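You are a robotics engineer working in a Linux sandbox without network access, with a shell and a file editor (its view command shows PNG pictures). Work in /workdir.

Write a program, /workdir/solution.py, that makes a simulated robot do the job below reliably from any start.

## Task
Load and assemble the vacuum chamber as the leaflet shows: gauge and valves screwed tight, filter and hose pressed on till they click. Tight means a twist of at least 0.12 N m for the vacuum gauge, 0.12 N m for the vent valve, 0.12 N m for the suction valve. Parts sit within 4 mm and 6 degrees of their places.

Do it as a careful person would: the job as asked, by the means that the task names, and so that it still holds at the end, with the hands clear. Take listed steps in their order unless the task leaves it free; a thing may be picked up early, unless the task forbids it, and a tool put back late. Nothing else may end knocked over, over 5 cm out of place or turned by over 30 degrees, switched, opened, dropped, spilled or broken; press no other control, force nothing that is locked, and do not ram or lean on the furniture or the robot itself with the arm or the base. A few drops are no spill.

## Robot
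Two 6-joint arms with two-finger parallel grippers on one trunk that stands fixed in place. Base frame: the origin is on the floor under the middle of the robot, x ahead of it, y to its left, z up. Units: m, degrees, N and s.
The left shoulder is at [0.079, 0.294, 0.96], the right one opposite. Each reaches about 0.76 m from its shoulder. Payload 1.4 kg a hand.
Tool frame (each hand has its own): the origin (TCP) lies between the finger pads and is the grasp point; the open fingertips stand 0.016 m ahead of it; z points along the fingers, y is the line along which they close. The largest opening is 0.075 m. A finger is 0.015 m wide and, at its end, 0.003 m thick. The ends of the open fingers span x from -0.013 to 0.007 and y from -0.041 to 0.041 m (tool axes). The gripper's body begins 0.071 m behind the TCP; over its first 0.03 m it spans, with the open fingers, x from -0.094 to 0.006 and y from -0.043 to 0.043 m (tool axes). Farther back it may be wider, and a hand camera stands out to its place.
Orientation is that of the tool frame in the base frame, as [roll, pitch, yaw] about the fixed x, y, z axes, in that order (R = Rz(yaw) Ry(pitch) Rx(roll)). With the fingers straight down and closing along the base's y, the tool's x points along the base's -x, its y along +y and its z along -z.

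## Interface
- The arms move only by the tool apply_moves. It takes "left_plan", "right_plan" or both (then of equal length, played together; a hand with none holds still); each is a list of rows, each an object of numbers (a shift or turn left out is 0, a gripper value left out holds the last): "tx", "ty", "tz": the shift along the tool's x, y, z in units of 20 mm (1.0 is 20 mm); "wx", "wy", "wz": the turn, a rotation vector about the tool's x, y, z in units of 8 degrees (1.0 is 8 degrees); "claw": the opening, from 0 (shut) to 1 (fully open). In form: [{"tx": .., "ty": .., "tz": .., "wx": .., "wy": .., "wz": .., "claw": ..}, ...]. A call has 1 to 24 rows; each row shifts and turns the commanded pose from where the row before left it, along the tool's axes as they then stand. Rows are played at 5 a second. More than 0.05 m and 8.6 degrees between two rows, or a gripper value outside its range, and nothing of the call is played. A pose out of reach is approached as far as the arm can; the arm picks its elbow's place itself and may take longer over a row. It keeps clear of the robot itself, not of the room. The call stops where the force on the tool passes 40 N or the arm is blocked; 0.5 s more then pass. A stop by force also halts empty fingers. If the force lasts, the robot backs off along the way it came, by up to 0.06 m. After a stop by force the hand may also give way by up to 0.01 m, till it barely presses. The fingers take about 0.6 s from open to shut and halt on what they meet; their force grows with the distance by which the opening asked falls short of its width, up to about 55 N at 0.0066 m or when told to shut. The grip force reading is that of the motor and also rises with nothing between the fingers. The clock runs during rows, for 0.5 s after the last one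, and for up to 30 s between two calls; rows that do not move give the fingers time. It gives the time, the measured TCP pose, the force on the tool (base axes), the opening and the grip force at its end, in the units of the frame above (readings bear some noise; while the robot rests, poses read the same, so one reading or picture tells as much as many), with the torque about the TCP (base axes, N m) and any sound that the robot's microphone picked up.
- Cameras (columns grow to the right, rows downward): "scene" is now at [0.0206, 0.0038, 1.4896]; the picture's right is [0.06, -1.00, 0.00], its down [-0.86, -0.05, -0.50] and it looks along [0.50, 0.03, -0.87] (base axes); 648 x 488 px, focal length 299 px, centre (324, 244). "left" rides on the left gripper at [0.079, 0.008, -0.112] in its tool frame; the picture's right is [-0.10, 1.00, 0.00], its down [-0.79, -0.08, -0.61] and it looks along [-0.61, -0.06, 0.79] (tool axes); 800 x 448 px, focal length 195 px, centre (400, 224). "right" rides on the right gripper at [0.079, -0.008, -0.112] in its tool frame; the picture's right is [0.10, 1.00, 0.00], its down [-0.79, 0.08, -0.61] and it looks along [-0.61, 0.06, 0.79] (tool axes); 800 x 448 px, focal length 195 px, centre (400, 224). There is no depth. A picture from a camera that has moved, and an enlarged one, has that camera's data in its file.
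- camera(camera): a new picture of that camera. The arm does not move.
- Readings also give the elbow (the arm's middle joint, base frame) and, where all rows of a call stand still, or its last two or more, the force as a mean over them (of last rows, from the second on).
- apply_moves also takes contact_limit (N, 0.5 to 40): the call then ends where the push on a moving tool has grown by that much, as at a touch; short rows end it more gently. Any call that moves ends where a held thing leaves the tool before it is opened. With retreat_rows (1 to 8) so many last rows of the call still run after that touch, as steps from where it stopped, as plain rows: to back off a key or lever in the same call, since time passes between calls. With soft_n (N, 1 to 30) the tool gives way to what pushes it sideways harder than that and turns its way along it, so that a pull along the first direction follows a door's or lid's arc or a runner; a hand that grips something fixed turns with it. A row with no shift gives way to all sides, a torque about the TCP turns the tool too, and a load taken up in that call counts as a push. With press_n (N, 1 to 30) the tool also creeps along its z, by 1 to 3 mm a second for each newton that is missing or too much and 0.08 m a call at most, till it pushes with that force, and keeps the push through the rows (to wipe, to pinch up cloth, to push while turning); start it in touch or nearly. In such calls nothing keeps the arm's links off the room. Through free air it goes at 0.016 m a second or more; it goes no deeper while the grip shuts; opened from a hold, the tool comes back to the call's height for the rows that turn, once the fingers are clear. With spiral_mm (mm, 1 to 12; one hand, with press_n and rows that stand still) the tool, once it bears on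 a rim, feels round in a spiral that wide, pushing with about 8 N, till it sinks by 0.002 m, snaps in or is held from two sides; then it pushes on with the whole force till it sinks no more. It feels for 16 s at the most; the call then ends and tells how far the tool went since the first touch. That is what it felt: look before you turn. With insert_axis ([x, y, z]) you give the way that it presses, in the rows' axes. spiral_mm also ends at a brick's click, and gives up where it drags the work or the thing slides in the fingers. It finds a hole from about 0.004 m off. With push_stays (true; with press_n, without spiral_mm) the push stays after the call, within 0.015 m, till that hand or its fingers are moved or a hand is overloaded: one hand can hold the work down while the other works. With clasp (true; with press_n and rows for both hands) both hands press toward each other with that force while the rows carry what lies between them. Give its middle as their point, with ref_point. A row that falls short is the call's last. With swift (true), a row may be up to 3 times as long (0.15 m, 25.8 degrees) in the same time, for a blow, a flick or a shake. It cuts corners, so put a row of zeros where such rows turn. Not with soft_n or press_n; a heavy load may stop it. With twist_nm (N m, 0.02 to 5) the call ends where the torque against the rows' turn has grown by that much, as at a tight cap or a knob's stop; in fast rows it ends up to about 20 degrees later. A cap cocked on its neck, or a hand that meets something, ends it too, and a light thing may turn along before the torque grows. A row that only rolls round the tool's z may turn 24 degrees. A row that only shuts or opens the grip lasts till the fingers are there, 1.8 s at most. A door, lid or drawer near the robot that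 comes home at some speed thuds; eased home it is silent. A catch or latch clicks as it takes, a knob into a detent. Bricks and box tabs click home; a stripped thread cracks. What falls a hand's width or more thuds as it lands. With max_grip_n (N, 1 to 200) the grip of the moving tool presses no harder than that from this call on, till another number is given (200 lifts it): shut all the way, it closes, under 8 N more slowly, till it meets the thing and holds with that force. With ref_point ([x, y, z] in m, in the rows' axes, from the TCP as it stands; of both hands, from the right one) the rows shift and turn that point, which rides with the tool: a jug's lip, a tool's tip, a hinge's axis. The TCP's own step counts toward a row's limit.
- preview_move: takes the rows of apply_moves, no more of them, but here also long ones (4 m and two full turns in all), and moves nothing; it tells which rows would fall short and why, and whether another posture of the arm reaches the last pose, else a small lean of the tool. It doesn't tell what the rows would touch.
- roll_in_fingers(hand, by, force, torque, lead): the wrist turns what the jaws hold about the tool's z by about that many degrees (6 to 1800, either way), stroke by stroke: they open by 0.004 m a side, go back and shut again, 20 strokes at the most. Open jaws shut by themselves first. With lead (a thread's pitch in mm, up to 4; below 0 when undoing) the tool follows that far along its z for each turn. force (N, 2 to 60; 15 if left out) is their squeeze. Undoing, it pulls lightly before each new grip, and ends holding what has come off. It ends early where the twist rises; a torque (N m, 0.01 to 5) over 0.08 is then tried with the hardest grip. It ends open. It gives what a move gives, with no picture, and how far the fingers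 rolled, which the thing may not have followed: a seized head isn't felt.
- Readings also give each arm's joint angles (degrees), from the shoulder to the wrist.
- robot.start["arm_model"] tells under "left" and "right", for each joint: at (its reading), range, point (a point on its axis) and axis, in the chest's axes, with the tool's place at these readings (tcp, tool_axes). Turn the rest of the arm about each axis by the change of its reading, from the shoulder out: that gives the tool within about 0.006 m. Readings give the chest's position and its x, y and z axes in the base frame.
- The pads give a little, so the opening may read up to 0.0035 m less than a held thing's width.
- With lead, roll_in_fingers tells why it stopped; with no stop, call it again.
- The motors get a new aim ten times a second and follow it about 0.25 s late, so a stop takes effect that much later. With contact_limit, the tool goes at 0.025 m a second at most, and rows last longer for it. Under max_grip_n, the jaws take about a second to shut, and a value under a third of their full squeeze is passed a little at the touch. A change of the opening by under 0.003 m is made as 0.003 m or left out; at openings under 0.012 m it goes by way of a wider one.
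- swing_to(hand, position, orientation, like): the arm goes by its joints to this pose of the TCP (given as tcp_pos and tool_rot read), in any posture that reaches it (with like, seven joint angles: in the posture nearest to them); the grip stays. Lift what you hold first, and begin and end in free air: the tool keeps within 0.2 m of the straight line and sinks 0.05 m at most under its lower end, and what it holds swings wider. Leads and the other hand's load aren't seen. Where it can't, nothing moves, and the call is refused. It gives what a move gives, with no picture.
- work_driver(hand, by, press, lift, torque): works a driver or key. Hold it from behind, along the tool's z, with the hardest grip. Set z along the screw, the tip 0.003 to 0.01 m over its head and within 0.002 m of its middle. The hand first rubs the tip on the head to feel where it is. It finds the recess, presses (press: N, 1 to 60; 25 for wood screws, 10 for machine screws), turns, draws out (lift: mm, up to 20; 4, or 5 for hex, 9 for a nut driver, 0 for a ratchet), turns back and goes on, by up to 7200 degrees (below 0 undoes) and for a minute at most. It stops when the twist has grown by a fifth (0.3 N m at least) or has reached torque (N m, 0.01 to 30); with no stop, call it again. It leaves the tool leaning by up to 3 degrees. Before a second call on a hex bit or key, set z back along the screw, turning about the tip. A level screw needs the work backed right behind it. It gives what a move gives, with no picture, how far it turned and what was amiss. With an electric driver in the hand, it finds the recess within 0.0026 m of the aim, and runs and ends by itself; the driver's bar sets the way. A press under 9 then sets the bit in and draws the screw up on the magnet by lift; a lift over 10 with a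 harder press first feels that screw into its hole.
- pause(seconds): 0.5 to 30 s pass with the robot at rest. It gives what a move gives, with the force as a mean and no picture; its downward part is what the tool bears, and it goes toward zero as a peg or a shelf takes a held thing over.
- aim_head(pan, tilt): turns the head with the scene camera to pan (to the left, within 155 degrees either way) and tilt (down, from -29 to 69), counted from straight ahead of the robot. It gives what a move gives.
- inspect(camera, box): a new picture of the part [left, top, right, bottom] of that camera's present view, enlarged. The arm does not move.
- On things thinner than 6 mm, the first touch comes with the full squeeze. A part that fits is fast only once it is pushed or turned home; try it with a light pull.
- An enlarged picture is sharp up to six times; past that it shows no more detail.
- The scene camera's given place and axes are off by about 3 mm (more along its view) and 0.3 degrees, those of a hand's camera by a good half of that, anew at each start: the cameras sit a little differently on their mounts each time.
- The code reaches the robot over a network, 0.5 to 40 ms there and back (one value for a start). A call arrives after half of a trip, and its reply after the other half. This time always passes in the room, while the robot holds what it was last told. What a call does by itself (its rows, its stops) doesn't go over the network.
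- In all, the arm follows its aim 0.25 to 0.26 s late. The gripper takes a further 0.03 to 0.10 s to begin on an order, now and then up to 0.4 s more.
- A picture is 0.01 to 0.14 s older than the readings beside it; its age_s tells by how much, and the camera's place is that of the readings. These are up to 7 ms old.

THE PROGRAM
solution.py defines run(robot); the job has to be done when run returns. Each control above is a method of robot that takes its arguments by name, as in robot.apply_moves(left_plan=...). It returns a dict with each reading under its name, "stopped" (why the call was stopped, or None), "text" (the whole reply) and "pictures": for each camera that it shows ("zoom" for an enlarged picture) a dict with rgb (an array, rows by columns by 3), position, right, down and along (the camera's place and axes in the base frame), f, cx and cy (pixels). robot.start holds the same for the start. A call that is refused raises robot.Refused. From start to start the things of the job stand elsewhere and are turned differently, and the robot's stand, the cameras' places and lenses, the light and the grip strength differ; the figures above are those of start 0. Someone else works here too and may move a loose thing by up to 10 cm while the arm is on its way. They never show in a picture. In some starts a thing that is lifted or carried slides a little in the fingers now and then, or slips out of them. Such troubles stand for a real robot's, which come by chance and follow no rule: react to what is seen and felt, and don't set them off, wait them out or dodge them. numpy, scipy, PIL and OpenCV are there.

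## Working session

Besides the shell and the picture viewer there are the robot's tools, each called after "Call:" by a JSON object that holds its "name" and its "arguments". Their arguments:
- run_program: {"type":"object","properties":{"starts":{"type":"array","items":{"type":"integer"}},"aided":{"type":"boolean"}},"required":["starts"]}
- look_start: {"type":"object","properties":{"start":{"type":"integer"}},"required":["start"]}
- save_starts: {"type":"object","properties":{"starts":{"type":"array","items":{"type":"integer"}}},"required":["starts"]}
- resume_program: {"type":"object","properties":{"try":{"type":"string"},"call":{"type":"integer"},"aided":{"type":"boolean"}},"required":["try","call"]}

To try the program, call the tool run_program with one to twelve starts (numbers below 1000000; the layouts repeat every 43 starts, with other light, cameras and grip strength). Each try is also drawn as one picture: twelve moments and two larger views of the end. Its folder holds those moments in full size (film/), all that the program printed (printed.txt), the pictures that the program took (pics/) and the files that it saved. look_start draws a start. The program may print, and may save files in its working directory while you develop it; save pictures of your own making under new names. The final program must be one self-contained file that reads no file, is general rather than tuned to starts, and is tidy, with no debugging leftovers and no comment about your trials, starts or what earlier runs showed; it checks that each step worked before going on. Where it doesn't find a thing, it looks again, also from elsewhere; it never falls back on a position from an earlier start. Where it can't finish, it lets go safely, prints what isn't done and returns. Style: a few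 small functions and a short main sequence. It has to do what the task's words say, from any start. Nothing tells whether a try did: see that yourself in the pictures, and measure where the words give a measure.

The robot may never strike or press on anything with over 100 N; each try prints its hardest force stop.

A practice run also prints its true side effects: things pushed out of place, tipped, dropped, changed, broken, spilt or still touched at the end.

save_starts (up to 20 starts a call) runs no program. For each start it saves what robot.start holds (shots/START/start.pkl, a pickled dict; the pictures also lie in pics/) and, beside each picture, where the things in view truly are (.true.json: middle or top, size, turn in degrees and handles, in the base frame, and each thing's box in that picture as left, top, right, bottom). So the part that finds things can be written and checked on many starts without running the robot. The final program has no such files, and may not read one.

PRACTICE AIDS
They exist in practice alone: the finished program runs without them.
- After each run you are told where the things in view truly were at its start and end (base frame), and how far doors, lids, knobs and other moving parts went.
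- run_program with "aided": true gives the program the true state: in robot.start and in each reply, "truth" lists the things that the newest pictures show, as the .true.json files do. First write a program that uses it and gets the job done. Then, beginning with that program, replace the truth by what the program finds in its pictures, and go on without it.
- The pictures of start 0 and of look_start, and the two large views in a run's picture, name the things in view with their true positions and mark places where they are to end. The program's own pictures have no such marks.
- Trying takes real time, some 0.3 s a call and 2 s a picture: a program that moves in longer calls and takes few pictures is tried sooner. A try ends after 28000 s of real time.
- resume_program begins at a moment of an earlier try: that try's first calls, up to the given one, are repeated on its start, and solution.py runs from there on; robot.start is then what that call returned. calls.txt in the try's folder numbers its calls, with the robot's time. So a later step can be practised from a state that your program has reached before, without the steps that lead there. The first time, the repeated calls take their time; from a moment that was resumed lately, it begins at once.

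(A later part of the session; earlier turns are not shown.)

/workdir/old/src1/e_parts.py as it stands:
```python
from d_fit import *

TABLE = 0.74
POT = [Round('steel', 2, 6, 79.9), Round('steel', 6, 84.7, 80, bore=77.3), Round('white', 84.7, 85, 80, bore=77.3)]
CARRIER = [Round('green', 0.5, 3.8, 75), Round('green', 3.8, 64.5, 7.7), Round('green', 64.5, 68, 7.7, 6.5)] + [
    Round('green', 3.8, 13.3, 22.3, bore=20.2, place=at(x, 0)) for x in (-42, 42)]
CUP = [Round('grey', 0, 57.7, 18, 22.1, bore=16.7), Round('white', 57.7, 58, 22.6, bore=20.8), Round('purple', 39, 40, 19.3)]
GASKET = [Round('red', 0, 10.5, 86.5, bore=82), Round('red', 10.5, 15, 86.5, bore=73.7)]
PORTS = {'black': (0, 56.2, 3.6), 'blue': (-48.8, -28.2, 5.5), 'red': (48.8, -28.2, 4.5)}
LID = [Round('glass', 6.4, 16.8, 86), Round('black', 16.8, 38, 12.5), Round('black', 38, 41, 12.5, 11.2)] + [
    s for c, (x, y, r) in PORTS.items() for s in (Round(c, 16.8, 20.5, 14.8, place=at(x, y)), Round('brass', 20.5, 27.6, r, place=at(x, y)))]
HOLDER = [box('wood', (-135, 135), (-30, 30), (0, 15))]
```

```bash
cd /workdir; ls; ls runs | tail -5; wc -l src/*.py hooks.py x*.py; cat src/a_base.py src/c_shapes.py
```

```text
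build.py
cl.py
core.py
hooks.py
lag.py
mont.py
off.py
old
pics
r1.py
r2.py
r3.py
refine.py
runs
shots
solution.py
src
start0
v
x1.py
x2.py
x3.py
014_start4
015_start4
016_start4
017_start4
018_start4
  161 src/a_base.py
  158 src/c_shapes.py
  150 src/d_fit.py
   51 src/dev.py
   59 src/e_parts.py
  128 src/f_arm.py
  169 src/g_plan.py
  137 src/h_find.py
   89 src/i_job.py
   69 hooks.py
   24 x1.py
   12 x2.py
   16 x3.py
 1223 total
"""Loads and assembles the vacuum chamber as its leaflet shows."""
from functools import lru_cache
from itertools import product

import cv2
import numpy as np
from scipy import ndimage
from scipy.optimize import least_squares
from scipy.spatial import ConvexHull
from scipy.spatial.transform import Rotation

UP = np.array([0.0, 0.0, 1.0])
SIDE = {'left': 1.0, 'right': -1.0}


class Trouble(Exception):
    """A step did not work."""


# ---------------------------------------------------------------- geometry

def unit(v):
    v = np.asarray(v, float)
    return v / (np.linalg.norm(v, axis=-1, keepdims=True) + 1e-12)


def length(v):
    return float(np.linalg.norm(v))


def flat(v):
    return np.array([v[0], v[1], 0.0])


def heading(degrees):
    return np.array([np.cos(np.radians(degrees)), np.sin(np.radians(degrees)), 0.0])


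def bearing(v):
    return float(np.degrees(np.arctan2(v[1], v[0])))


def wrap(degrees, period=360.0):
    return (degrees + period / 2) % period - period / 2


def angle(a, b):
    return float(np.degrees(np.arccos(np.clip(unit(a) @ unit(b), -1, 1))))


def rot(vector):
    return cv2.Rodrigues(np.array(vector, float))[0]


def turn(axis, degrees):
    return rot(unit(axis) * np.radians(degrees))


def rotvec(R):
    return Rotation.from_matrix(R).as_rotvec()


def align(a, b):
    """The shortest turn that takes direction a to direction b."""
    axis = np.cross(unit(a), unit(b))
    return turn(axis if length(axis) > 1e-9 else np.cross(a, [0.6, 0.8, 0.1]), angle(a, b))


def frame(R=None, p=(0, 0, 0)):
    T = np.eye(4)
    T[:3, :3] = np.eye(3) if R is None else R
    T[:3, 3] = p
    return T


def inv(T):
    return frame(T[:3, :3].T, -T[:3, :3].T @ T[:3, 3])


def carry(T, points):
    return np.asarray(points) @ T[:3, :3].T + T[:3, 3]


def shifted(T, by):
    return frame(T[:3, :3], T[:3, 3] + by)


def spun(T, degrees):
    """The pose T turned about its own z."""
    return T @ frame(turn(UP, degrees))


def at(x, y, z=0.0):
    return frame(p=np.array([x, y, z]) / 1000)


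def blend(A, B, t):
    return frame(A[:3, :3] @ rot(t * rotvec(A[:3, :3].T @ B[:3, :3])), A[:3, 3] + t * (B[:3, 3] - A[:3, 3]))


def gap(A, B):
    """Distance (m) and angle (degrees) between two poses."""
    return length(A[:3, 3] - B[:3, 3]), np.degrees(length(rotvec(A[:3, :3].T @ B[:3, :3])))


def tool_down(p, yaw=0.0, pitch=0.0):
    """Fingers down; at yaw 0 the hand camera is toward the robot, and pitch lowers it."""
    return frame(turn(UP, yaw) @ turn([0, 1, 0], 180 - pitch), p)


# ---------------------------------------------------------------- kinematics

JOINT_AXES = np.array([[0, 0, 1], [0, 1, 0], [0, 1, 0], [0, 1, 0], [-1, 0, 0], [0, 0, -1]], float)
JOINT_POINTS = np.array([[0, 0, -0.0409], [0.02, 0, 0], [0.02, 0, 0.264], [0.265, 0, 0.324],
                         [0.265, 0, 0.25], [0.265, 0, 0.2147]])
JOINT_ZERO = np.array([0, 0, 90, 90, 90, 0.0])
JOINT_RANGE = np.array([[-148, 148], [-88, 118], [2, 175], [-88, 88], [2, 178], [-118, 118.0]])
WRIST_IN_TOOL = np.array([-0.044, 0.0, -0.1663])


def shoulder(hand):
    return np.array([0.06, 0.3 * SIDE[hand], 0.96])


def mirrored(hand, q):
    """Joint angles as the right arm counts them."""
    return np.array([-q[0], q[1], q[2], q[3], 180 - q[4], -q[5]]) if hand == 'left' else np.array(q, float)


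def chain(hand, q):
    """Tool pose, joint points and joint axes at the angles q (counted as for the right arm)."""
    T, points, axes = frame(p=shoulder(hand)), [], []
    for axis, point, value in zip(JOINT_AXES, JOINT_POINTS, q - JOINT_ZERO):
        points.append(carry(T, point))
        axes.append(T[:3, :3] @ axis)
        R = turn(axis, value)
        T = T @ frame(R, point - R @ point)
    return T @ tool_down([0.221, 0, 0.0837]), np.array(points), np.array(axes)


def solve_arm(hand, T):
    """Joint angles for a tool pose, or None if it is too far."""
    wrist = carry(T, WRIST_IN_TOOL) - shoulder(hand)
    swing = bearing(wrist)
    R = turn(UP, -swing) @ T[:3, :3]
    z = R[:, 2]
    pitch = np.arctan2(-z[0], -z[2])
    side = -np.degrees(np.arcsin(np.clip(z[1], -1, 1)))
    rest = (turn([0, 1, 0], np.degrees(pitch)) @ turn([-1, 0, 0], side)).T @ R @ turn([0, 1, 0], 180)
    x, h = np.hypot(*wrist[:2]) - 0.02 + 0.074 * np.sin(pitch), wrist[2] + 0.074 * np.cos(pitch)
    upper, fore, reach = 0.264, np.hypot(0.245, 0.06), np.hypot(x, h)
    if not abs(upper - fore) + 0.01 < reach < upper + fore - 0.002:
        return None
    lift = np.degrees(np.arctan2(x, h) - np.arccos((upper ** 2 + reach ** 2 - fore ** 2) / (2 * upper * reach)))
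    elbow = np.degrees(np.arccos((reach ** 2 - upper ** 2 - fore ** 2) / (2 * upper * fore)) + np.arctan2(0.06, 0.245))
    return np.array([swing, lift, elbow, np.degrees(pitch) - lift - elbow + 180, 90 + side, -bearing(rest[:, 0])])


def joint_room(q):
    """Degrees that the tightest joint has left."""
    return -99.0 if q is None else float(np.minimum(q - JOINT_RANGE[:, 0], JOINT_RANGE[:, 1] - q).min())
# ---------------------------------------------------------------- shapes

# Log brightness, red against green and yellow against blue, each compared with the grey bench: mean and spread.
COLOURS = {
    'grey': ((0, 0, 0), None),
    'black': ((-0.7, 0, 0), (0.3, 0.12, 0.15)),
    'white': ((0.7, 0, 0), (0.3, 0.12, 0.15)),
    'glass': ((0.3, -0.1, -0.08), (0.25, 0.06, 0.08)),
    'brass': ((0, 0.3, 1.0), (0.8, 0.2, 0.35)),
    'tan': ((0.1, 0.35, 0.6), (0.4, 0.13, 0.2)),
    'wood': ((0.5, 0.2, 0.45), (0.3, 0.1, 0.15)),
    'red': ((0, 1.25, 0.45), (0.7, 0.45, 0.3)),
    'blue': ((0, -0.55, -0.95), (0.7, 0.3, 0.45)),
    'green': ((0, -1.1, 0.2), (0.6, 0.4, 0.3)),
    'purple': ((0, 0.5, -0.7), (0.7, 0.25, 0.3)),
}


def ring_points(radius, z, n, phase=0.0):
    a = np.radians(phase) + np.arange(n) * 2 * np.pi / n
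    return np.c_[radius * np.cos(a), radius * np.sin(a), np.full(n, z)]


def planes(corners):
    return np.unique(ConvexHull(corners).equations.round(7), axis=0).astype(np.float32)


def segment(a, b, spacing):
    n = max(1, int(length(b - a) / spacing))
    return np.c_[a + np.outer((np.arange(n) + 0.5) / n, b - a), np.tile(unit(b - a), (n, 1))]


class Solid:
    """A convex piece of one colour, with its corners in metres."""

    def __init__(self, colour, corners):
        self.colour, self.corners = colour, np.array(corners, float)
        self.planes, self.bore = planes(self.corners), None

    def edges(self, eye, spacing):
        """Points on the edges and the edges' directions."""
        on = np.abs(self.corners @ self.planes[:, :3].T + self.planes[:, 3]) < 1e-5
        pairs = zip(*np.nonzero(np.triu(on.astype(int) @ on.T >= 2, 1)))
        return [segment(self.corners[i], self.corners[j], spacing) for i, j in pairs]

    def distance(self, points):
        outside = (points @ self.planes[:, :3].T + self.planes[:, 3]).max(1)
        return outside if self.bore is None else np.maximum(outside, -(points @ self.bore[:, :3].T + self.bore[:, 3]).max(1))

    def skin(self, spacing):
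        """Points all over the surface."""
        points = []
        for corners in self.corners[ConvexHull(self.corners).simplices]:
            n = int(np.ptp(corners, axis=0).max() / spacing) + 1
            points.append(np.array([(i, j, n - i - j) for i in range(n + 1) for j in range(n + 1 - i)]) @ corners / n)
        points = np.vstack([self.corners, *points])
        first = np.unique((points / spacing).round(), axis=0, return_index=True)[1]
        return points[np.union1d(first, np.arange(len(self.corners)))]


class Round(Solid):
    """A cylinder, cone or tube along z. Heights, radii and bores are in millimetres, each one number or one for each end."""

    def __init__(self, colour, z, radius, bore=None, place=np.eye(4)):
        self.place, n = place, 48 if np.max(radius) > 50 else 20
        self.ends, *inner = [np.c_[z, np.broadcast_to(r, 2)] / 1000 for r in (radius, bore) if r is not None]
        self.rings = np.vstack([self.ends, *inner])
        hull = lambda ends: carry(place, np.vstack([ring_points(r * (1 + 3.3 / n ** 2), h, n) for h, r in ends]))
        super().__init__(colour, hull(self.ends))
        if inner:
            self.bore = planes(hull(inner[0]))
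            self.bore = self.bore[np.abs(self.bore[:, :3] @ place[:3, 2]) < 0.99]

    def edges(self, eye, spacing):
        found = []
        for z, r in self.rings:
            n = max(12, int(2 * np.pi * r / spacing))
            found.append(np.c_[ring_points(r, z, n), ring_points(1, 0, n, 90)])
        (z0, r0), (z1, r1) = self.ends
        eye = carry(inv(self.place), eye)
        cosine = (r0 + (r1 - r0) * (eye[2] - z0) / (z1 - z0)) / (np.hypot(*eye[:2]) + 1e-9)
        for side in (-1, 1) if abs(cosine) < 1 else ():
            out = heading(bearing(eye) + side * np.degrees(np.arccos(cosine)))
            found.append(segment(out * r0 + UP * z0, out * r1 + UP * z1, spacing))
        return [np.c_[carry(self.place, e[:, :3]), e[:, 3:] @ self.place[:3, :3].T] for e in found]


def box(colour, x, y, z):
    return Solid(colour, np.array(list(product(x, y, z))) / 1000)


def hexagon(colour, z0, z1, flats, phase=0.0):
    return Solid(colour, np.vstack([ring_points(flats / 3 ** 0.5, z, 6, phase) for z in (z0, z1)]) / 1000)


def span(faces, eye, rays, shrink):
    """Where rays enter and leave a convex piece, and through which faces."""
    toward = rays @ faces[:, :3].T
    t = -(faces[:, :3] @ eye + faces[:, 3] + np.float32(shrink)) / np.where(toward == 0, np.float32(1e-12), toward)
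    enter, leave = np.where(toward < 0, t, -9), np.where(toward >= 0, t, 9)
    return enter.max(1), leave.min(1), enter.argmax(1), leave.argmin(1)


def spread(tilt=0.0, yaw=0.0, sideways=0.0, height=0.0):
    """Uncertainty of a pose, from degrees and millimetres."""
    return np.r_[np.radians([tilt, tilt, yaw]), np.array([sideways, sideways, height]) / 1000]


class Body:
    """Something with a pose: a thing made of solids, or a camera."""

    def __init__(self, T, solids=()):
        self.T, self.solids, self.pivot = T, solids, np.zeros(3)
        if solids:
            self.corners = np.vstack([s.corners for s in solids])
            self.pivot = (self.corners.min(0) + self.corners.max(0)) / 2
            self.radius = np.linalg.norm(self.corners - self.pivot, axis=1).max()

    @property
    def p(self):
        return self.T[:3, 3]

    @property
    def axis(self):
        return self.T[:3, 2]

    @property
    def middle(self):
        return carry(self.T, self.pivot)

    @property
    def hull(self):
        return carry(self.T, self.corners)

    def nudge(self, twist):
        R, middle = rot(twist[:3]), self.middle
        self.T = frame(R, middle + twist[3:] - R @ middle) @ self.T

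    def distance(self, points):
        local = carry(inv(self.T), points)
        return np.min([solid.distance(local) for solid in self.solids], axis=0)

    def hit(self, eye, rays, shrink=0.0):
        """Distance, colour and surface normal of what each ray from the eye meets first."""
        eye, rays = np.float32(carry(inv(self.T), eye)), np.float32(rays @ self.T[:3, :3])
        depth, colour, normal = np.full(len(rays), 9.0), np.zeros((len(rays), 3)), np.zeros((len(rays), 3))
        if not (np.linalg.norm(np.cross(rays, self.pivot - eye), axis=1) < self.radius + 0.002).any():
            return depth, colour, normal
        for solid in self.solids:
            t, out, face, _ = span(solid.planes, eye, rays, shrink)
            facing = solid.planes[face, :3]
            if solid.bore is not None:
                a, b, _, face = span(solid.bore, eye, rays, -shrink)
                hollow = (a < t) & (t < b)
                t, facing = np.where(hollow, b, t), np.where(hollow[:, None], -solid.bore[face, :3], facing)
            first = (t > 0) & (t < out) & (t < depth)
            depth[first], colour[first], normal[first] = t[first], COLOURS[solid.colour][0], facing[first]
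        return depth, colour, normal
```

```bash
cd /workdir; cat src/d_fit.py src/e_parts.py
```

```text
# ---------------------------------------------------------------- pictures, and fitting shapes to them

class Picture:
    def __init__(self, rgb, f, centre, camera):
        self.rgb, self.f, self.centre, self.camera = np.float32(rgb), f, centre, camera
        self.size, self.half = np.array(rgb.shape[1::-1]), None
        smooth = cv2.GaussianBlur(self.rgb, (0, 0), 0.7)
        r, g, b = cv2.split(smooth)
        level = (r + g + b) / 3 + 4 + 0.1 * float(np.median(g[::8, ::8]))
        self.maps = cv2.merge([np.log(level), (r - g) / level, ((r + g) / 2 - b) / level])

    @classmethod
    def of(cls, data):
        axes = Rotation.from_matrix(np.c_[data['right'], data['down'], data['along']]).as_matrix()
        return cls(data['rgb'], data['f'], np.array([data['cx'], data['cy']]) - 0.5, Body(frame(axes, data['position'])))

    def scale(self, point):
        """Pixels for each metre at this point."""
        return self.f / max(carry(inv(self.camera.T), point)[2], 0.02)

    def reduced(self, point, scale):
        """This picture, halved till it has no more than that scale at the point."""
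        if self.scale(point) <= scale or self.size.min() < 60:
            return self
        if self.half is None:
            w, h = self.size // 2
            small = cv2.resize(self.rgb[:2 * h, :2 * w], (w, h), interpolation=cv2.INTER_AREA)
            self.half = Picture(small, self.f / 2, (self.centre - 0.5) / 2, self.camera)
        self.half.camera = self.camera
        return self.half.reduced(point, scale)

    def project(self, points):
        local = carry(inv(self.camera.T), points)
        return self.centre + self.f * local[..., :2] / np.maximum(local[..., 2:], 1e-3)

    def rays(self, pixels):
        pixels = np.asarray(pixels, float)
        return unit(np.concatenate([(pixels - self.centre) / self.f, np.ones_like(pixels[..., :1])], -1) @ self.camera.T[:3, :3].T)

    def on_level(self, pixels, z):
        rays = self.rays(pixels)
        return self.camera.p + rays * (z - self.camera.p[2]) / np.minimum(rays[..., 2:], -1e-3)

    def inside(self, pixels, border=3):
        return ((pixels > border) & (pixels < self.size - 1 - border)).all(-1)

    def sample(self, pixels):
        return cv2.remap(self.maps, np.float32(pixels), None, cv2.INTER_LINEAR, borderMode=cv2.BORDER_REPLICATE)

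    def box_around(self, points):
        """The part of this picture, a sixth of it at least, that shows these points."""
        pixels = np.clip(self.project(points), 0, self.size)
        half = self.size * np.clip((np.ptp(pixels, axis=0) / self.size).max() * 1.25, 1 / 6, 1) / 2
        middle = np.clip((pixels.min(0) + pixels.max(0)) / 2, half, self.size - half)
        return [int(round(x)) for x in (*(middle - half), *(middle + half))]


class Outline:
    """The edges of a body that a picture should show, and the change of colour across each."""

    def __init__(self, picture, body, blockers=()):
        self.picture, self.body = picture, body
        eye, scale = picture.camera.p, picture.scale(body.middle)
        spacing = max(body.radius / 22, 2.5 / scale)
        self.local = np.vstack([e for solid in body.solids for e in solid.edges(carry(inv(body.T), eye), spacing)])
        self.keep(picture.inside(self.pixels()))
        for other, shrink in [(body, 0.0002 + body.radius / 400)] + [(b, -0.001) for b in blockers if b is not body]:
            sight = self.points() - eye
            self.keep(other.hit(eye, unit(sight), shrink)[0] > np.linalg.norm(sight, axis=1))
        aside = self.normals() * (0.0004 + body.radius / 300) * scale
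        (near, behind, a), (far, ahead, b) = [body.hit(eye, picture.rays(self.pixels() + s * aside)) for s in (-1, 1)]
        real = (np.abs(ahead - behind).sum(1) > 0) | ((a * b).sum(1) < 0.8) | (np.abs(near - far) > 0.006)
        self.keep(real)
        self.contrast = (ahead - behind)[real]
        self.weight = np.where(self.contrast.any(1) | (np.maximum(near, far)[real] > 8), 1.0, 0.5)

    def keep(self, mask):
        self.local = self.local[mask]

    def points(self):
        return carry(self.body.T, self.local[:, :3])

    def pixels(self):
        return self.picture.project(self.points())

    def normals(self):
        along = unit(self.picture.project(carry(self.body.T, self.local[:, :3] + 1e-4 * self.local[:, 3:])) - self.pixels())
        return along[:, ::-1] * [1, -1]

    def response(self, reach):
        """How much each place across each edge, up to reach pixels away, looks like that edge."""
        normals, steps = self.normals(), np.arange(-reach - 1, reach + 2)
        strip = self.pixels()[:, None] + normals[:, None] * steps[:, None]
        along = (normals[:, ::-1] * [1, -1])[:, None]
        colours = sum(self.picture.sample(strip + k * along) for k in (-1.5, 0, 1.5)) / 3
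        change = colours[:, 2:] - colours[:, :-2]
        size = np.linalg.norm(change, axis=2)
        wanted = np.maximum((change * unit(self.contrast)[:, None]).sum(2), 0)
        return np.where(self.contrast.any(1)[:, None], 0.2 * size + 0.8 * wanted, 0.7 * size)

    def offsets(self, reach):
        """Pixels from each edge point to the edge that is seen, and how clear that edge is."""
        response = self.response(reach + 1)
        mid, before, after = response[:, 1:-1], response[:, :-2], response[:, 2:]
        steps = np.arange(-reach, reach + 1)
        clear = mid ** 2 / (mid ** 2 + 0.12 ** 2) * (mid >= before) * (mid > after)
        best = np.arange(len(mid)), (clear * mid ** 0.3 * np.exp(-(steps / reach) ** 2)).argmax(1)
        bend = np.minimum(before[best] + after[best] - 2 * mid[best], -1e-6)
        return steps[best[1]] + np.clip((before[best] - after[best]) / (2 * bend), -0.5, 0.5), clear[best]

    def slopes(self):
        """Pixels across the edge for each metre that its point moves."""
        camera = self.picture.camera
        local, normals = carry(inv(camera.T), self.points()), self.normals()
        slope = np.c_[normals, -(normals * local[:, :2]).sum(1) / local[:, 2]] * self.picture.f / local[:, 2:]
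        return slope @ camera.T[:3, :3].T

    def agreement(self):
        """The share of the edges that is seen where it should be."""
        if len(self.local) < 8:
            return 0.0
        offset, clear = self.offsets(3)
        return float((self.weight * clear * np.exp(-(offset / 1.8) ** 2)).sum() / self.weight.sum())


def agreement(picture, body, blockers=()):
    return Outline(picture.reduced(body.middle, 3500), body, blockers).agreement()


def fit(pictures, bodies, doubts, blockers=(), reaches=(5, 2.5, 1.2, 0.6)):
    """Moves the bodies and cameras named in doubts till the outlines lie on edges, sought within each reach (mm) in turn."""
    doubt = np.concatenate(list(doubts.values()))
    moved = np.zeros(len(doubt))
    for millimetres in reaches:
        outlines = [Outline(p.reduced(b.middle, 6500 / millimetres), b, [*blockers, *bodies]) for p in pictures for b in bodies]
        outlines = [o for o in outlines if len(o.local)]
        for _ in range(4):
            H, g = np.eye(len(doubt)), -moved
            for o in outlines:
                reach = max(2, round(millimetres / 1000 * o.picture.scale(o.body.middle)))
                (offset, clear), slope, points = o.offsets(reach), o.slopes(), o.points()
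                J = np.hstack([np.c_[np.cross(points - b.middle, slope), slope] * ((b is o.body) - (b is o.picture.camera))
                               for b in doubts]) * doubt
                w = o.weight * clear / (1 + (2.5 * offset / reach) ** 2) ** 2 / (0.4 * reach) ** 2 * min(1, 60 / len(offset))
                H, g = H + J.T @ (J * w[:, None]), g + J.T @ (w * offset)
            step = np.linalg.solve(H, g)
            moved += step
            for b, twist in zip(doubts, (step * doubt).reshape(-1, 6)):
                b.nudge(twist)
    return outlines
# ---------------------------------------------------------------- the parts (measures in millimetres, z up from the foot)

TABLE = 0.74
PORTS = {'black': (0, 56, 3.6), 'blue': (-48.5, -28, 5.3), 'red': (48.5, -28, 4.3)}
SIDEWAYS = frame(turn([0, 1, 0], 90))
LEVEL = (-15, 0, 15, 30)
ANY_PITCH = range(-180, 180, 10)


class Part(Body):
    """A part of the kit. Each hold is (distance from the axis, height, width); pitches are the hand's leans against the axis."""

    def __init__(self, name, solids, holds=(), pitches=ANY_PITCH, squeeze=45, rests=(0,), spins=(0,), spare=None):
        super().__init__(None, solids)
        self.name, self.holds, self.pitches, self.squeeze, self.rests = name, holds, pitches, squeeze, rests
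        self.skin = np.vstack([solid.skin(0.015) for solid in solids])
        self.spins, self.spare, self.base = spins, spare, None

    def pinched(self, pose, width):
        """Whether fingers at this pose in the part's frame would shut on a piece that has to be spared."""
        return self.spare is not None and self.spare.distance(carry(pose, gripper(round(width))[1])).min() < 0.002


def valve(name, colour):
    solids = [hexagon('brass', 0, 10.5, 20), Round(colour, (11, 15.3), 10.3), hexagon('brass', 15.8, 41.3, 21.1, 30),
              Round('grey', (41.3, 53.8), 3.6), Round(colour, (13, 39), 2, place=at(12.3, 0))]
    return Part(name, solids, [(0, 30, 24)], rests=(91, 0, 65, 115), spins=range(0, 360, 15))


def cup(name):
    solids = [Round('grey', (1.4, 6), 18.8), Round('grey', (6, 57), (18.3, 22), (17, 20.9)), Round('grey', (57, 57.8), 23.25, 20.9),
              Round('white', (57.8, 58), 23.25, 20.9), Round('purple', (40.3, 40.4), 19.7)]
    return Part(name, solids, [(0, 50, 43)], LEVEL, squeeze=10)


def kit():
    pot = [Round('grey', (5.5, 6), 80), Round('grey', (6, 83.8), 80, 76.9), Round('grey', (83.8, 85), (80, 78.5), 76.9)]
    carrier = [Round('green', (1.5, 3.8), 75.1), Round('green', (3.8, 65.8), 7.7), Round('green', (65.8, 68), (7.7, 6))]
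    carrier += [Round('green', (3.8, 13), 22, 20.2, at(x, 0)) for x in (-42.1, 42.1)]
    gasket = [Round('red', (0, 10.5), 86.6, 82), Round('red', (10.5, 14), 86.6, 73.9), Round('red', (14, 15), 86.6, (73.9, 74.7))]
    lid = [Round('glass', (6, 17), (85.8, 85.3)), Round('black', (17, 39.5), 12), Round('black', (39.5, 41), (12, 10.8))]
    for colour, (x, y, stud) in PORTS.items():
        lid += [Round(colour, (17, 20.7), 14.8, place=at(x, y)), Round('brass', (20.7, 27.8), stud, place=at(x, y))]
    gauge = [hexagon('brass', 0, 13, 20.2), Round('brass', (13, 30), 6), Round('black', (30, 46.1), 24),
             Round('black', (46.1, 47.7), (24, 22.4)), Round('white', (47.7, 48), 22.3)]
    air_filter = [Round('black', (0, 13), 8.8, bore=3.8), Round('tan', (13, 29.5), 8.8), Round('tan', (29.5, 34), (8.8, 6))]
    coupler = [Round('grey', (0, 13.5), 10.9, bore=4.4), Round('blue', (13.5, 30), 10.9), Round('blue', (30, 33), (10.9, 9)),
               Round('brass', (10, 16), 3.8, place=at(0, 0, 22.2) @ SIDEWAYS)]
    return [Part('pot', pot, [(78.6, 72, 3)], LEVEL),
            Part('carrier', carrier, [(0, 57, 15.4)], LEVEL, squeeze=30, spins=range(0, 180, 6)),
            cup('first cup'), cup('second cup'),
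            Part('gasket', gasket, [(80, 10, 13)], LEVEL, squeeze=25),
            Part('lid', lid, [(0, 29, 25)], LEVEL, squeeze=55, spins=range(0, 360, 6)),
            valve('suction valve', 'blue'), valve('vent valve', 'red'),
            Part('gauge', gauge, [(0, 38, 48)], rests=(0, 68, 180, 153), spins=range(0, 60, 15)),
            Part('filter', air_filter, [(0, 20, 17.6), (0, 15, 17.6)], rests=(90, 0)),
            Part('coupler', coupler, [(0, z, 21.8) for z in (5, 10, 22)], rests=(90, 0), spins=range(0, 360, 15),
                 spare=Round('blue', (10, 45), 4.5, place=at(0, 0, 22.2) @ SIDEWAYS)),
            Part('holder', [box('wood', (-135, 135), (-30, 30), (0, 15))], spins=range(0, 180, 3))]
```

```bash
cd /workdir; cat src/f_arm.py src/g_plan.py
```

```text
# ---------------------------------------------------------------- the arms

FINGER = [[(6, 0, 16), (6, 3, 16), (-8, 0, 16), (-8, 3, 16), (6, 0, -40), (6, 17, -40), (-67, 0, -40), (-67, 17, -40)],
          [(6, 0, -40), (6, 17, -40), (-67, 0, -40), (-67, 17, -40), (-96, 0, -53), (-96, 22, -53),
           (6, 0, -64), (6, 24, -64), (-96, 0, -64), (-96, 24, -64)]]
PALM = [box('black', (-94, 6), (-45, 45), (-101, -60)), box('black', (-78, -10), (-34, 34), (-170, -101)),
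        box('black', (58, 98), (-26, 26), (-140, -96)), box('black', (-10, 70), (-18, 18), (-155, -125))]
LINK_RADIUS = 0.045
SAG = np.array([0, 0, 2.0, 4.8, 5.3, 0])
FRICTION = np.array([0.2, 0.72, -0.5, 0.35, 0.35, 0.28])
LAG = np.array([0, 0.5, 0.1, -0.3, 0, 0])
HOME = np.array([0, 30, 80, 70, 90, 0.0])
ERROR_SPREAD = np.r_[0.6, 0.6, 0.6, 4, 4, 4, [0.005] * 3, spread(0.25, 0.25, 1.5, 2)]


@lru_cache(None)
def gripper(opening):
    """Solids of the hand at this opening (mm), and points on them."""
    fingers = [Solid('black', (np.array(piece) + [0, opening / 2, 0]) * [1, side, 1] / 1000) for side in (1, -1) for piece in FINGER]
    spacings = [0.006, 0.012, 0.006, 0.012] + [0.018] * len(PALM)
    return fingers + PALM, np.vstack([solid.skin(s) for solid, s in zip(fingers + PALM, spacings)])


def sag(hand, q):
    """Degrees by which the hand's weight bends each joint."""
    T, points, axes = chain(hand, q)
    return SAG * (np.cross(carry(T, [-0.03, 0, -0.11]) - points, -UP) * axes).sum(1)


class Arm:
    """One arm. Its poses are true ones: the readings, corrected by the errors that its camera has shown."""

    def __init__(self, robot, hand):
        self.robot, self.hand, self.load = robot, hand, None
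        self.note(robot.start)
        self.aim, self.lag = self.read, LAG.copy()
        self.wide = Picture.of(robot.start['pictures'][hand])
        self.mount = inv(self.read) @ self.wide.camera.T
        self.set_errors(np.zeros(15))

    def note(self, reply):
        get = lambda name: reply[f'{self.hand}_{name}']
        self.read = frame(Rotation.from_euler('xyz', get('tool_rot'), degrees=True).as_matrix(), get('tcp_pos'))
        self.q = mirrored(self.hand, np.delete(get('joint angles'), 2))
        self.width, self.force, self.reply = get('width'), np.array(get('wrist_force')), reply

    def set_errors(self, errors):
        """Offsets of the six joints, a shift of the whole arm, and a twist of the camera on its mount."""
        self.errors, self.offsets = errors, errors[:6]
        self.shift = errors[6:9] + (chain(self.hand, HOME)[0] - chain(self.hand, HOME + errors[:6])[0])[:3, 3]
        self.eye = self.mount @ frame(rot(errors[9:12]), errors[12:])

    def pose(self, q):
        return shifted(chain(self.hand, q + self.offsets + sag(self.hand, q))[0], self.shift)

    def posture(self, T):
        """The joint readings that put the tool truly at T, or None."""
        q = solve_arm(self.hand, shifted(T, -self.shift))
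        return None if q is None else q - self.offsets - sag(self.hand, q)

    def corrected(self, q, read):
        return self.pose(q) @ inv(chain(self.hand, q)[0]) @ read

    @property
    def tool(self):
        return self.corrected(self.q, self.read)

    def bodies(self):
        """The hand and the links, as they block a camera's view."""
        joints = chain(self.hand, self.q)[1]
        links = [Body(frame(align(UP, b - a), a), [Round('white', (-40, 1000 * length(b - a) + 30), 1000 * LINK_RADIUS)])
                 for a, b in zip(joints[1:4], joints[2:5])]
        return [Body(self.tool, gripper(round(self.width * 1000))[0]), *links]

    def look(self, points=None):
        """A picture of the hand's camera, enlarged on these points if any are given."""
        self.wide.camera.T = self.tool @ self.eye
        if points is None:
            picture = Picture.of(self.robot.camera(camera=self.hand)['pictures'][self.hand])
        else:
            picture = Picture.of(self.robot.inspect(camera=self.hand, box=self.wide.box_around(points))['pictures']['zoom'])
        picture.camera = Body(self.wide.camera.T)
        return picture

    def play(self, aims, step=0.045, opening=None, **options):
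        """Takes the aim through these poses (as they are read); tells why it was stopped, if it was."""
        poses = [self.aim]
        for T in aims:
            distance, degrees = gap(poses[-1], T)
            n, start = max(1, int(np.ceil(max(distance / step, degrees / 8.3)))), poses[-1]
            poses += [blend(start, T, k / n) for k in range(1, n + 1)]
        claw = {} if opening is None else {'claw': float(np.clip(opening / 0.075, 0, 1))}
        for k in range(0, len(poses) - 1, 24):
            part = poses[k:k + 25]
            moves = [inv(a) @ b for a, b in zip(part, part[1:])]
            values = [np.r_[m[:3, 3] / 0.02, np.degrees(rotvec(m[:3, :3])) / 8].round(5).tolist() for m in moves]
            rows = [dict(zip(('tx', 'ty', 'tz', 'wx', 'wy', 'wz'), v), **claw) for v in values]
            self.note(self.robot.apply_moves(**{self.hand + '_plan': rows}, **options))
            stopped = self.reply['stopped'] or ('out of reach' if 'out of reach' in self.reply['text'] else None)
            if stopped or 'press_n' in options:
                self.aim = self.read
                return stopped
            self.aim = part[-1]

    def aim_for(self, T, wiggle=0.0):
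        q = self.posture(T)
        if joint_room(q) < 0:
            raise Trouble(f'a pose is out of the {self.hand} arm\'s reach')
        return chain(self.hand, q + self.lag + wiggle * FRICTION)[0]

    def line(self, goal, step=0.02, **options):
        """Goes straight to the true pose goal."""
        return self.play([self.aim_for(goal)], step, **options)

    def creep(self, goal, tolerance=0.001, point=(0, 0, 0), rise=0.015):
        """Comes down onto the goal again and again, learning the joints' lag, till this point of the tool is in its place."""
        for k in range(6):
            top = shifted(goal, rise * UP)
            wiggle = [self.aim_for(top, size * (-1) ** n) for n, size in enumerate(np.linspace(3, 0.6, 8))]
            if self.play([self.aim_for(top), *wiggle, *(self.aim_for(blend(top, goal, t / 5)) for t in range(6))]):
                raise Trouble(f'the {self.hand} hand met something')
            miss = carry(self.tool, point) - carry(goal, point)
            if length(miss * [1, 1, 0.4]) < tolerance * (1 + 0.15 * k):
                return
            self.lag += (self.posture(goal) - self.posture(self.tool)) * (0.6 if k else 1)

    def grip(self, opening, squeeze=200):
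        self.play([self.aim] * 2, opening=opening, max_grip_n=squeeze)
# ---------------------------------------------------------------- the workplace, and ways through it

HOVER = 0.04
PARKED = np.array([65, 0, 100, 65, 90, 0.0])


class Bench:
    """The robot, and what it knows of its workplace."""

    def __init__(self, robot):
        self.robot, self.scene = robot, None
        self.arms = [Arm(robot, hand) for hand in SIDE]
        self.parts = {part.name: part for part in kit()}
        self.table = Body(frame(p=TABLE * UP), [box('grey', (150, 1000), (-900, 900), (-100, 0))])
        self.trunk = Body(np.eye(4), [box('grey', (-300, 165), (-425, 425), (850, 900)), box('black', (-100, 50), (-60, 60), (900, 1500))])
        self.clutter = {}

    def known(self, *without):
        return [part for part in self.parts.values() if part.T is not None and part not in without]

    def obstacles(self, *without):
        return [self.table, self.trunk, *self.clutter.values(), *self.known(*without)]

    def blockers(self):
        return [*self.known(), *(body for arm in self.arms for body in arm.bodies())]

    def glance(self, points):
        """A picture of the head's camera, enlarged on these points."""
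        picture = Picture.of(self.robot.inspect(camera='scene', box=self.scene.box_around(points))['pictures']['zoom'])
        picture.camera = Body(self.scene.camera.T)
        return picture


def clearance(points, radii, obstacles, least=0.04):
    """The least gap between these balls and the obstacles, if it is under least."""
    for body in obstacles:
        near = np.linalg.norm(points - body.middle, axis=1) - radii < body.radius + least
        if near.any():
            least = min(least, (body.distance(points[near]) - radii[near]).min())
    return least


def arm_balls(arm, q, T, opening):
    """Balls that stand for the forearm, the wrist and the hand; the fingertips may come nearer to things than the rest."""
    joints, points = chain(arm.hand, q)[1], gripper(round(opening * 1000))[1]
    links = np.vstack([np.linspace(joints[2], joints[3], 7), np.linspace(joints[3], joints[4], 3)])
    radii = np.interp(points[:, 2], [-0.1, -0.04, 0.01], [0.008, 0.003, -0.002])
    return np.vstack([links, carry(T, points)]), np.r_[np.full(len(links), LINK_RADIUS), radii]


def strain(arm, T):
    """How near the arm comes to its limits at the pose T and over it; infinite if it can't get there."""
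    postures = [arm.posture(T), arm.posture(shifted(T, HOVER * UP))]
    room = min(map(joint_room, postures))
    return np.inf if room < 3 else max(0, 1 - room / 15) + max(0, 1 - postures[1][2] / 45) + (angle(T[:3, 2], -UP) / 70) ** 2


def crowding(arm, T, opening, obstacles):
    """How near the arm comes to things at the pose T; infinite if it would touch them."""
    q = arm.posture(T)
    free = 0 if q is None else clearance(*arm_balls(arm, q, T, opening), obstacles, 0.008)
    return np.inf if free < 0.0025 else 1 - free / 0.008


class Grasp:
    """A way to hold a part: the tool's pose in the part's frame, and how wide the fingers come and go."""

    def __init__(self, arm, part, pose, width, opening, cost):
        self.arm, self.part, self.pose, self.width, self.opening, self.cost = arm, part, pose, width, opening, cost


def grasps(bench, part, arms, wanted=lambda T: True):
    """The ways to take a part as it lies, the best first."""
    found, obstacles = [], bench.obstacles()
    lowest = part.hull[:, 2].min()
    sunk = TABLE - lowest if lowest < TABLE + 0.005 else 0
    level = bearing(part.T[2, :3]) if abs(part.axis[2]) < 0.98 else 0
    for spin, pitch, (out, height, width) in product(range(0, 360, 15), part.pitches, part.holds):
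        deep = spun(np.eye(4), level + spin) @ tool_down([0, out / 1000, height / 1000], 0, pitch)
        T = shifted(part.T, sunk * UP) @ deep
        if angle(T[:3, 2], -UP) > 56 or abs(T[2, 1]) > 0.3 or not wanted(T):
            continue
        for arm in arms:
            effort = strain(arm, T) + 2 * abs(T[2, 1])
            for back, extra in product((0, 4, 7, 9, 10.5, 12), (24, 12)) if effort < np.inf else ():
                pose, opening = deep @ at(0, 0, -back), min(width + extra, 75) / 1000
                if carry(T, np.array([[6, 0, 16 - back], [-8, 0, 16 - back]]) / 1000)[:, 2].min() < TABLE + 0.0007:
                    continue
                cost = effort + back / 10 + 0.3 * (extra < 20) + crowding(arm, T @ at(0, 0, -back), opening, obstacles)
                if cost < np.inf and not part.pinched(pose, width):
                    found.append(Grasp(arm, part, pose, width / 1000, opening, cost))
                    break
    return sorted(found, key=lambda grasp: grasp.cost)


def best_move(bench, options, goals):
    """The grasp and the goal (one of these poses of the part) that go best together, or None."""
    best, least = None, np.inf
    for grasp in options:
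        obstacles = bench.obstacles(grasp.part)
        efforts = [(grasp.cost + strain(grasp.arm, goal @ grasp.pose) + extra, goal) for goal, extra in goals if grasp.cost < least]
        for effort, goal in sorted(efforts, key=lambda pair: pair[0]):
            if effort < least:
                cost = effort + crowding(grasp.arm, goal @ grasp.pose, grasp.width + 0.009, obstacles)
                best, least = ((grasp, goal), cost) if cost < least else (best, least)
    return best


def lifted(arm, T, height, upright):
    """A posture with the tool at that height, drawn in and leaning out as far as that needs."""
    outward = unit(flat(T[:3, 3] - shoulder(arm.hand)))
    for k in range(25):
        R = turn(np.cross(outward, UP), 0 if upright else 2.5 * k) @ T[:3, :3]
        q = arm.posture(frame(R, flat(T[:3, 3]) + height * UP - outward * k * (0.006 if upright else 0.002)))
        if joint_room(q) > 1.5:
            return q


def route(arm, stations, upright):
    """Postures, a row apart, on the way through these; a load that has to stay upright is kept so."""
    path = []
    for a, b in zip(stations, stations[1:]):
        distance, degrees = gap(arm.pose(a), arm.pose(b))
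        n = int(max(distance / 0.036, degrees / 7.5, np.abs(b - a).max() / 7.5)) + 1
        path += list(np.linspace(a, b, n + 1)[1:])
    if upright:
        poses = [arm.pose(q) for q in path]
        path = [arm.posture(frame(align((T @ arm.held)[:3, 2], UP) @ T[:3, :3], T[:3, 3])) for T in poses]
    return path if min(map(joint_room, path)) > 0.5 else None


def way_free(arm, q, opening, obstacles):
    T = arm.pose(q)
    points, radii = arm_balls(arm, q, T, opening)
    if arm.load:
        points, radii = np.vstack([points, carry(T @ arm.held, arm.load.skin)]), np.r_[radii, np.zeros(len(arm.load.skin))]
    return clearance(points, radii, obstacles)


def travel(bench, arm, goal, opening=None):
    """Takes the tool to the goal, over whatever stands in the way."""
    start, end = arm.posture(arm.tool), arm.posture(goal)
    if start is None or joint_room(end) < 0.5:
        raise Trouble(f'a pose is out of the {arm.hand} arm\'s reach')
    obstacles, wide = bench.obstacles(arm.load), max(arm.width, opening or 0)
    upright = bool(arm.load) and arm.load.pitches is LEVEL
    ends = [(arm.pose(q)[:3, 3], way_free(arm, q, wide, obstacles)) for q in (start, end)]
    best, shortfall = None, np.inf
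    for rise in (None, 0, 0.03, 0.06, 0.09, 0.12, 0.16, 0.2):
        over = [] if rise is None else [lifted(arm, T, max(p[2] for p, _ in ends) + rise, upright) for T in (arm.tool, goal)]
        path = None if any(q is None for q in over) else route(arm, [start, *over, end], upright)
        if path:
            needs = [min(0.03, *(free + 0.25 * length(arm.pose(q)[:3, 3] - p) - 0.004 for p, free in ends)) for q in path]
            lack = max(need - way_free(arm, q, wide, obstacles) for q, need in zip(path, needs))
            best, shortfall = (path, lack) if lack < shortfall else (best, shortfall)
        if shortfall <= 0:
            break
    if shortfall > 0.02:
        raise Trouble(f'the {arm.hand} arm finds no free way')
    stopped = arm.play([chain(arm.hand, q)[0] for q in best], opening=opening)
    if stopped:
        raise Trouble(f'the {arm.hand} arm was stopped: {stopped}')


def park(bench, *arms):
    for arm in arms or bench.arms:
        goal = arm.pose(PARKED * [SIDE[arm.hand], 1, 1, 1, 1, 1])
        if gap(arm.tool, goal)[0] > 0.03:
            travel(bench, arm, goal)
```

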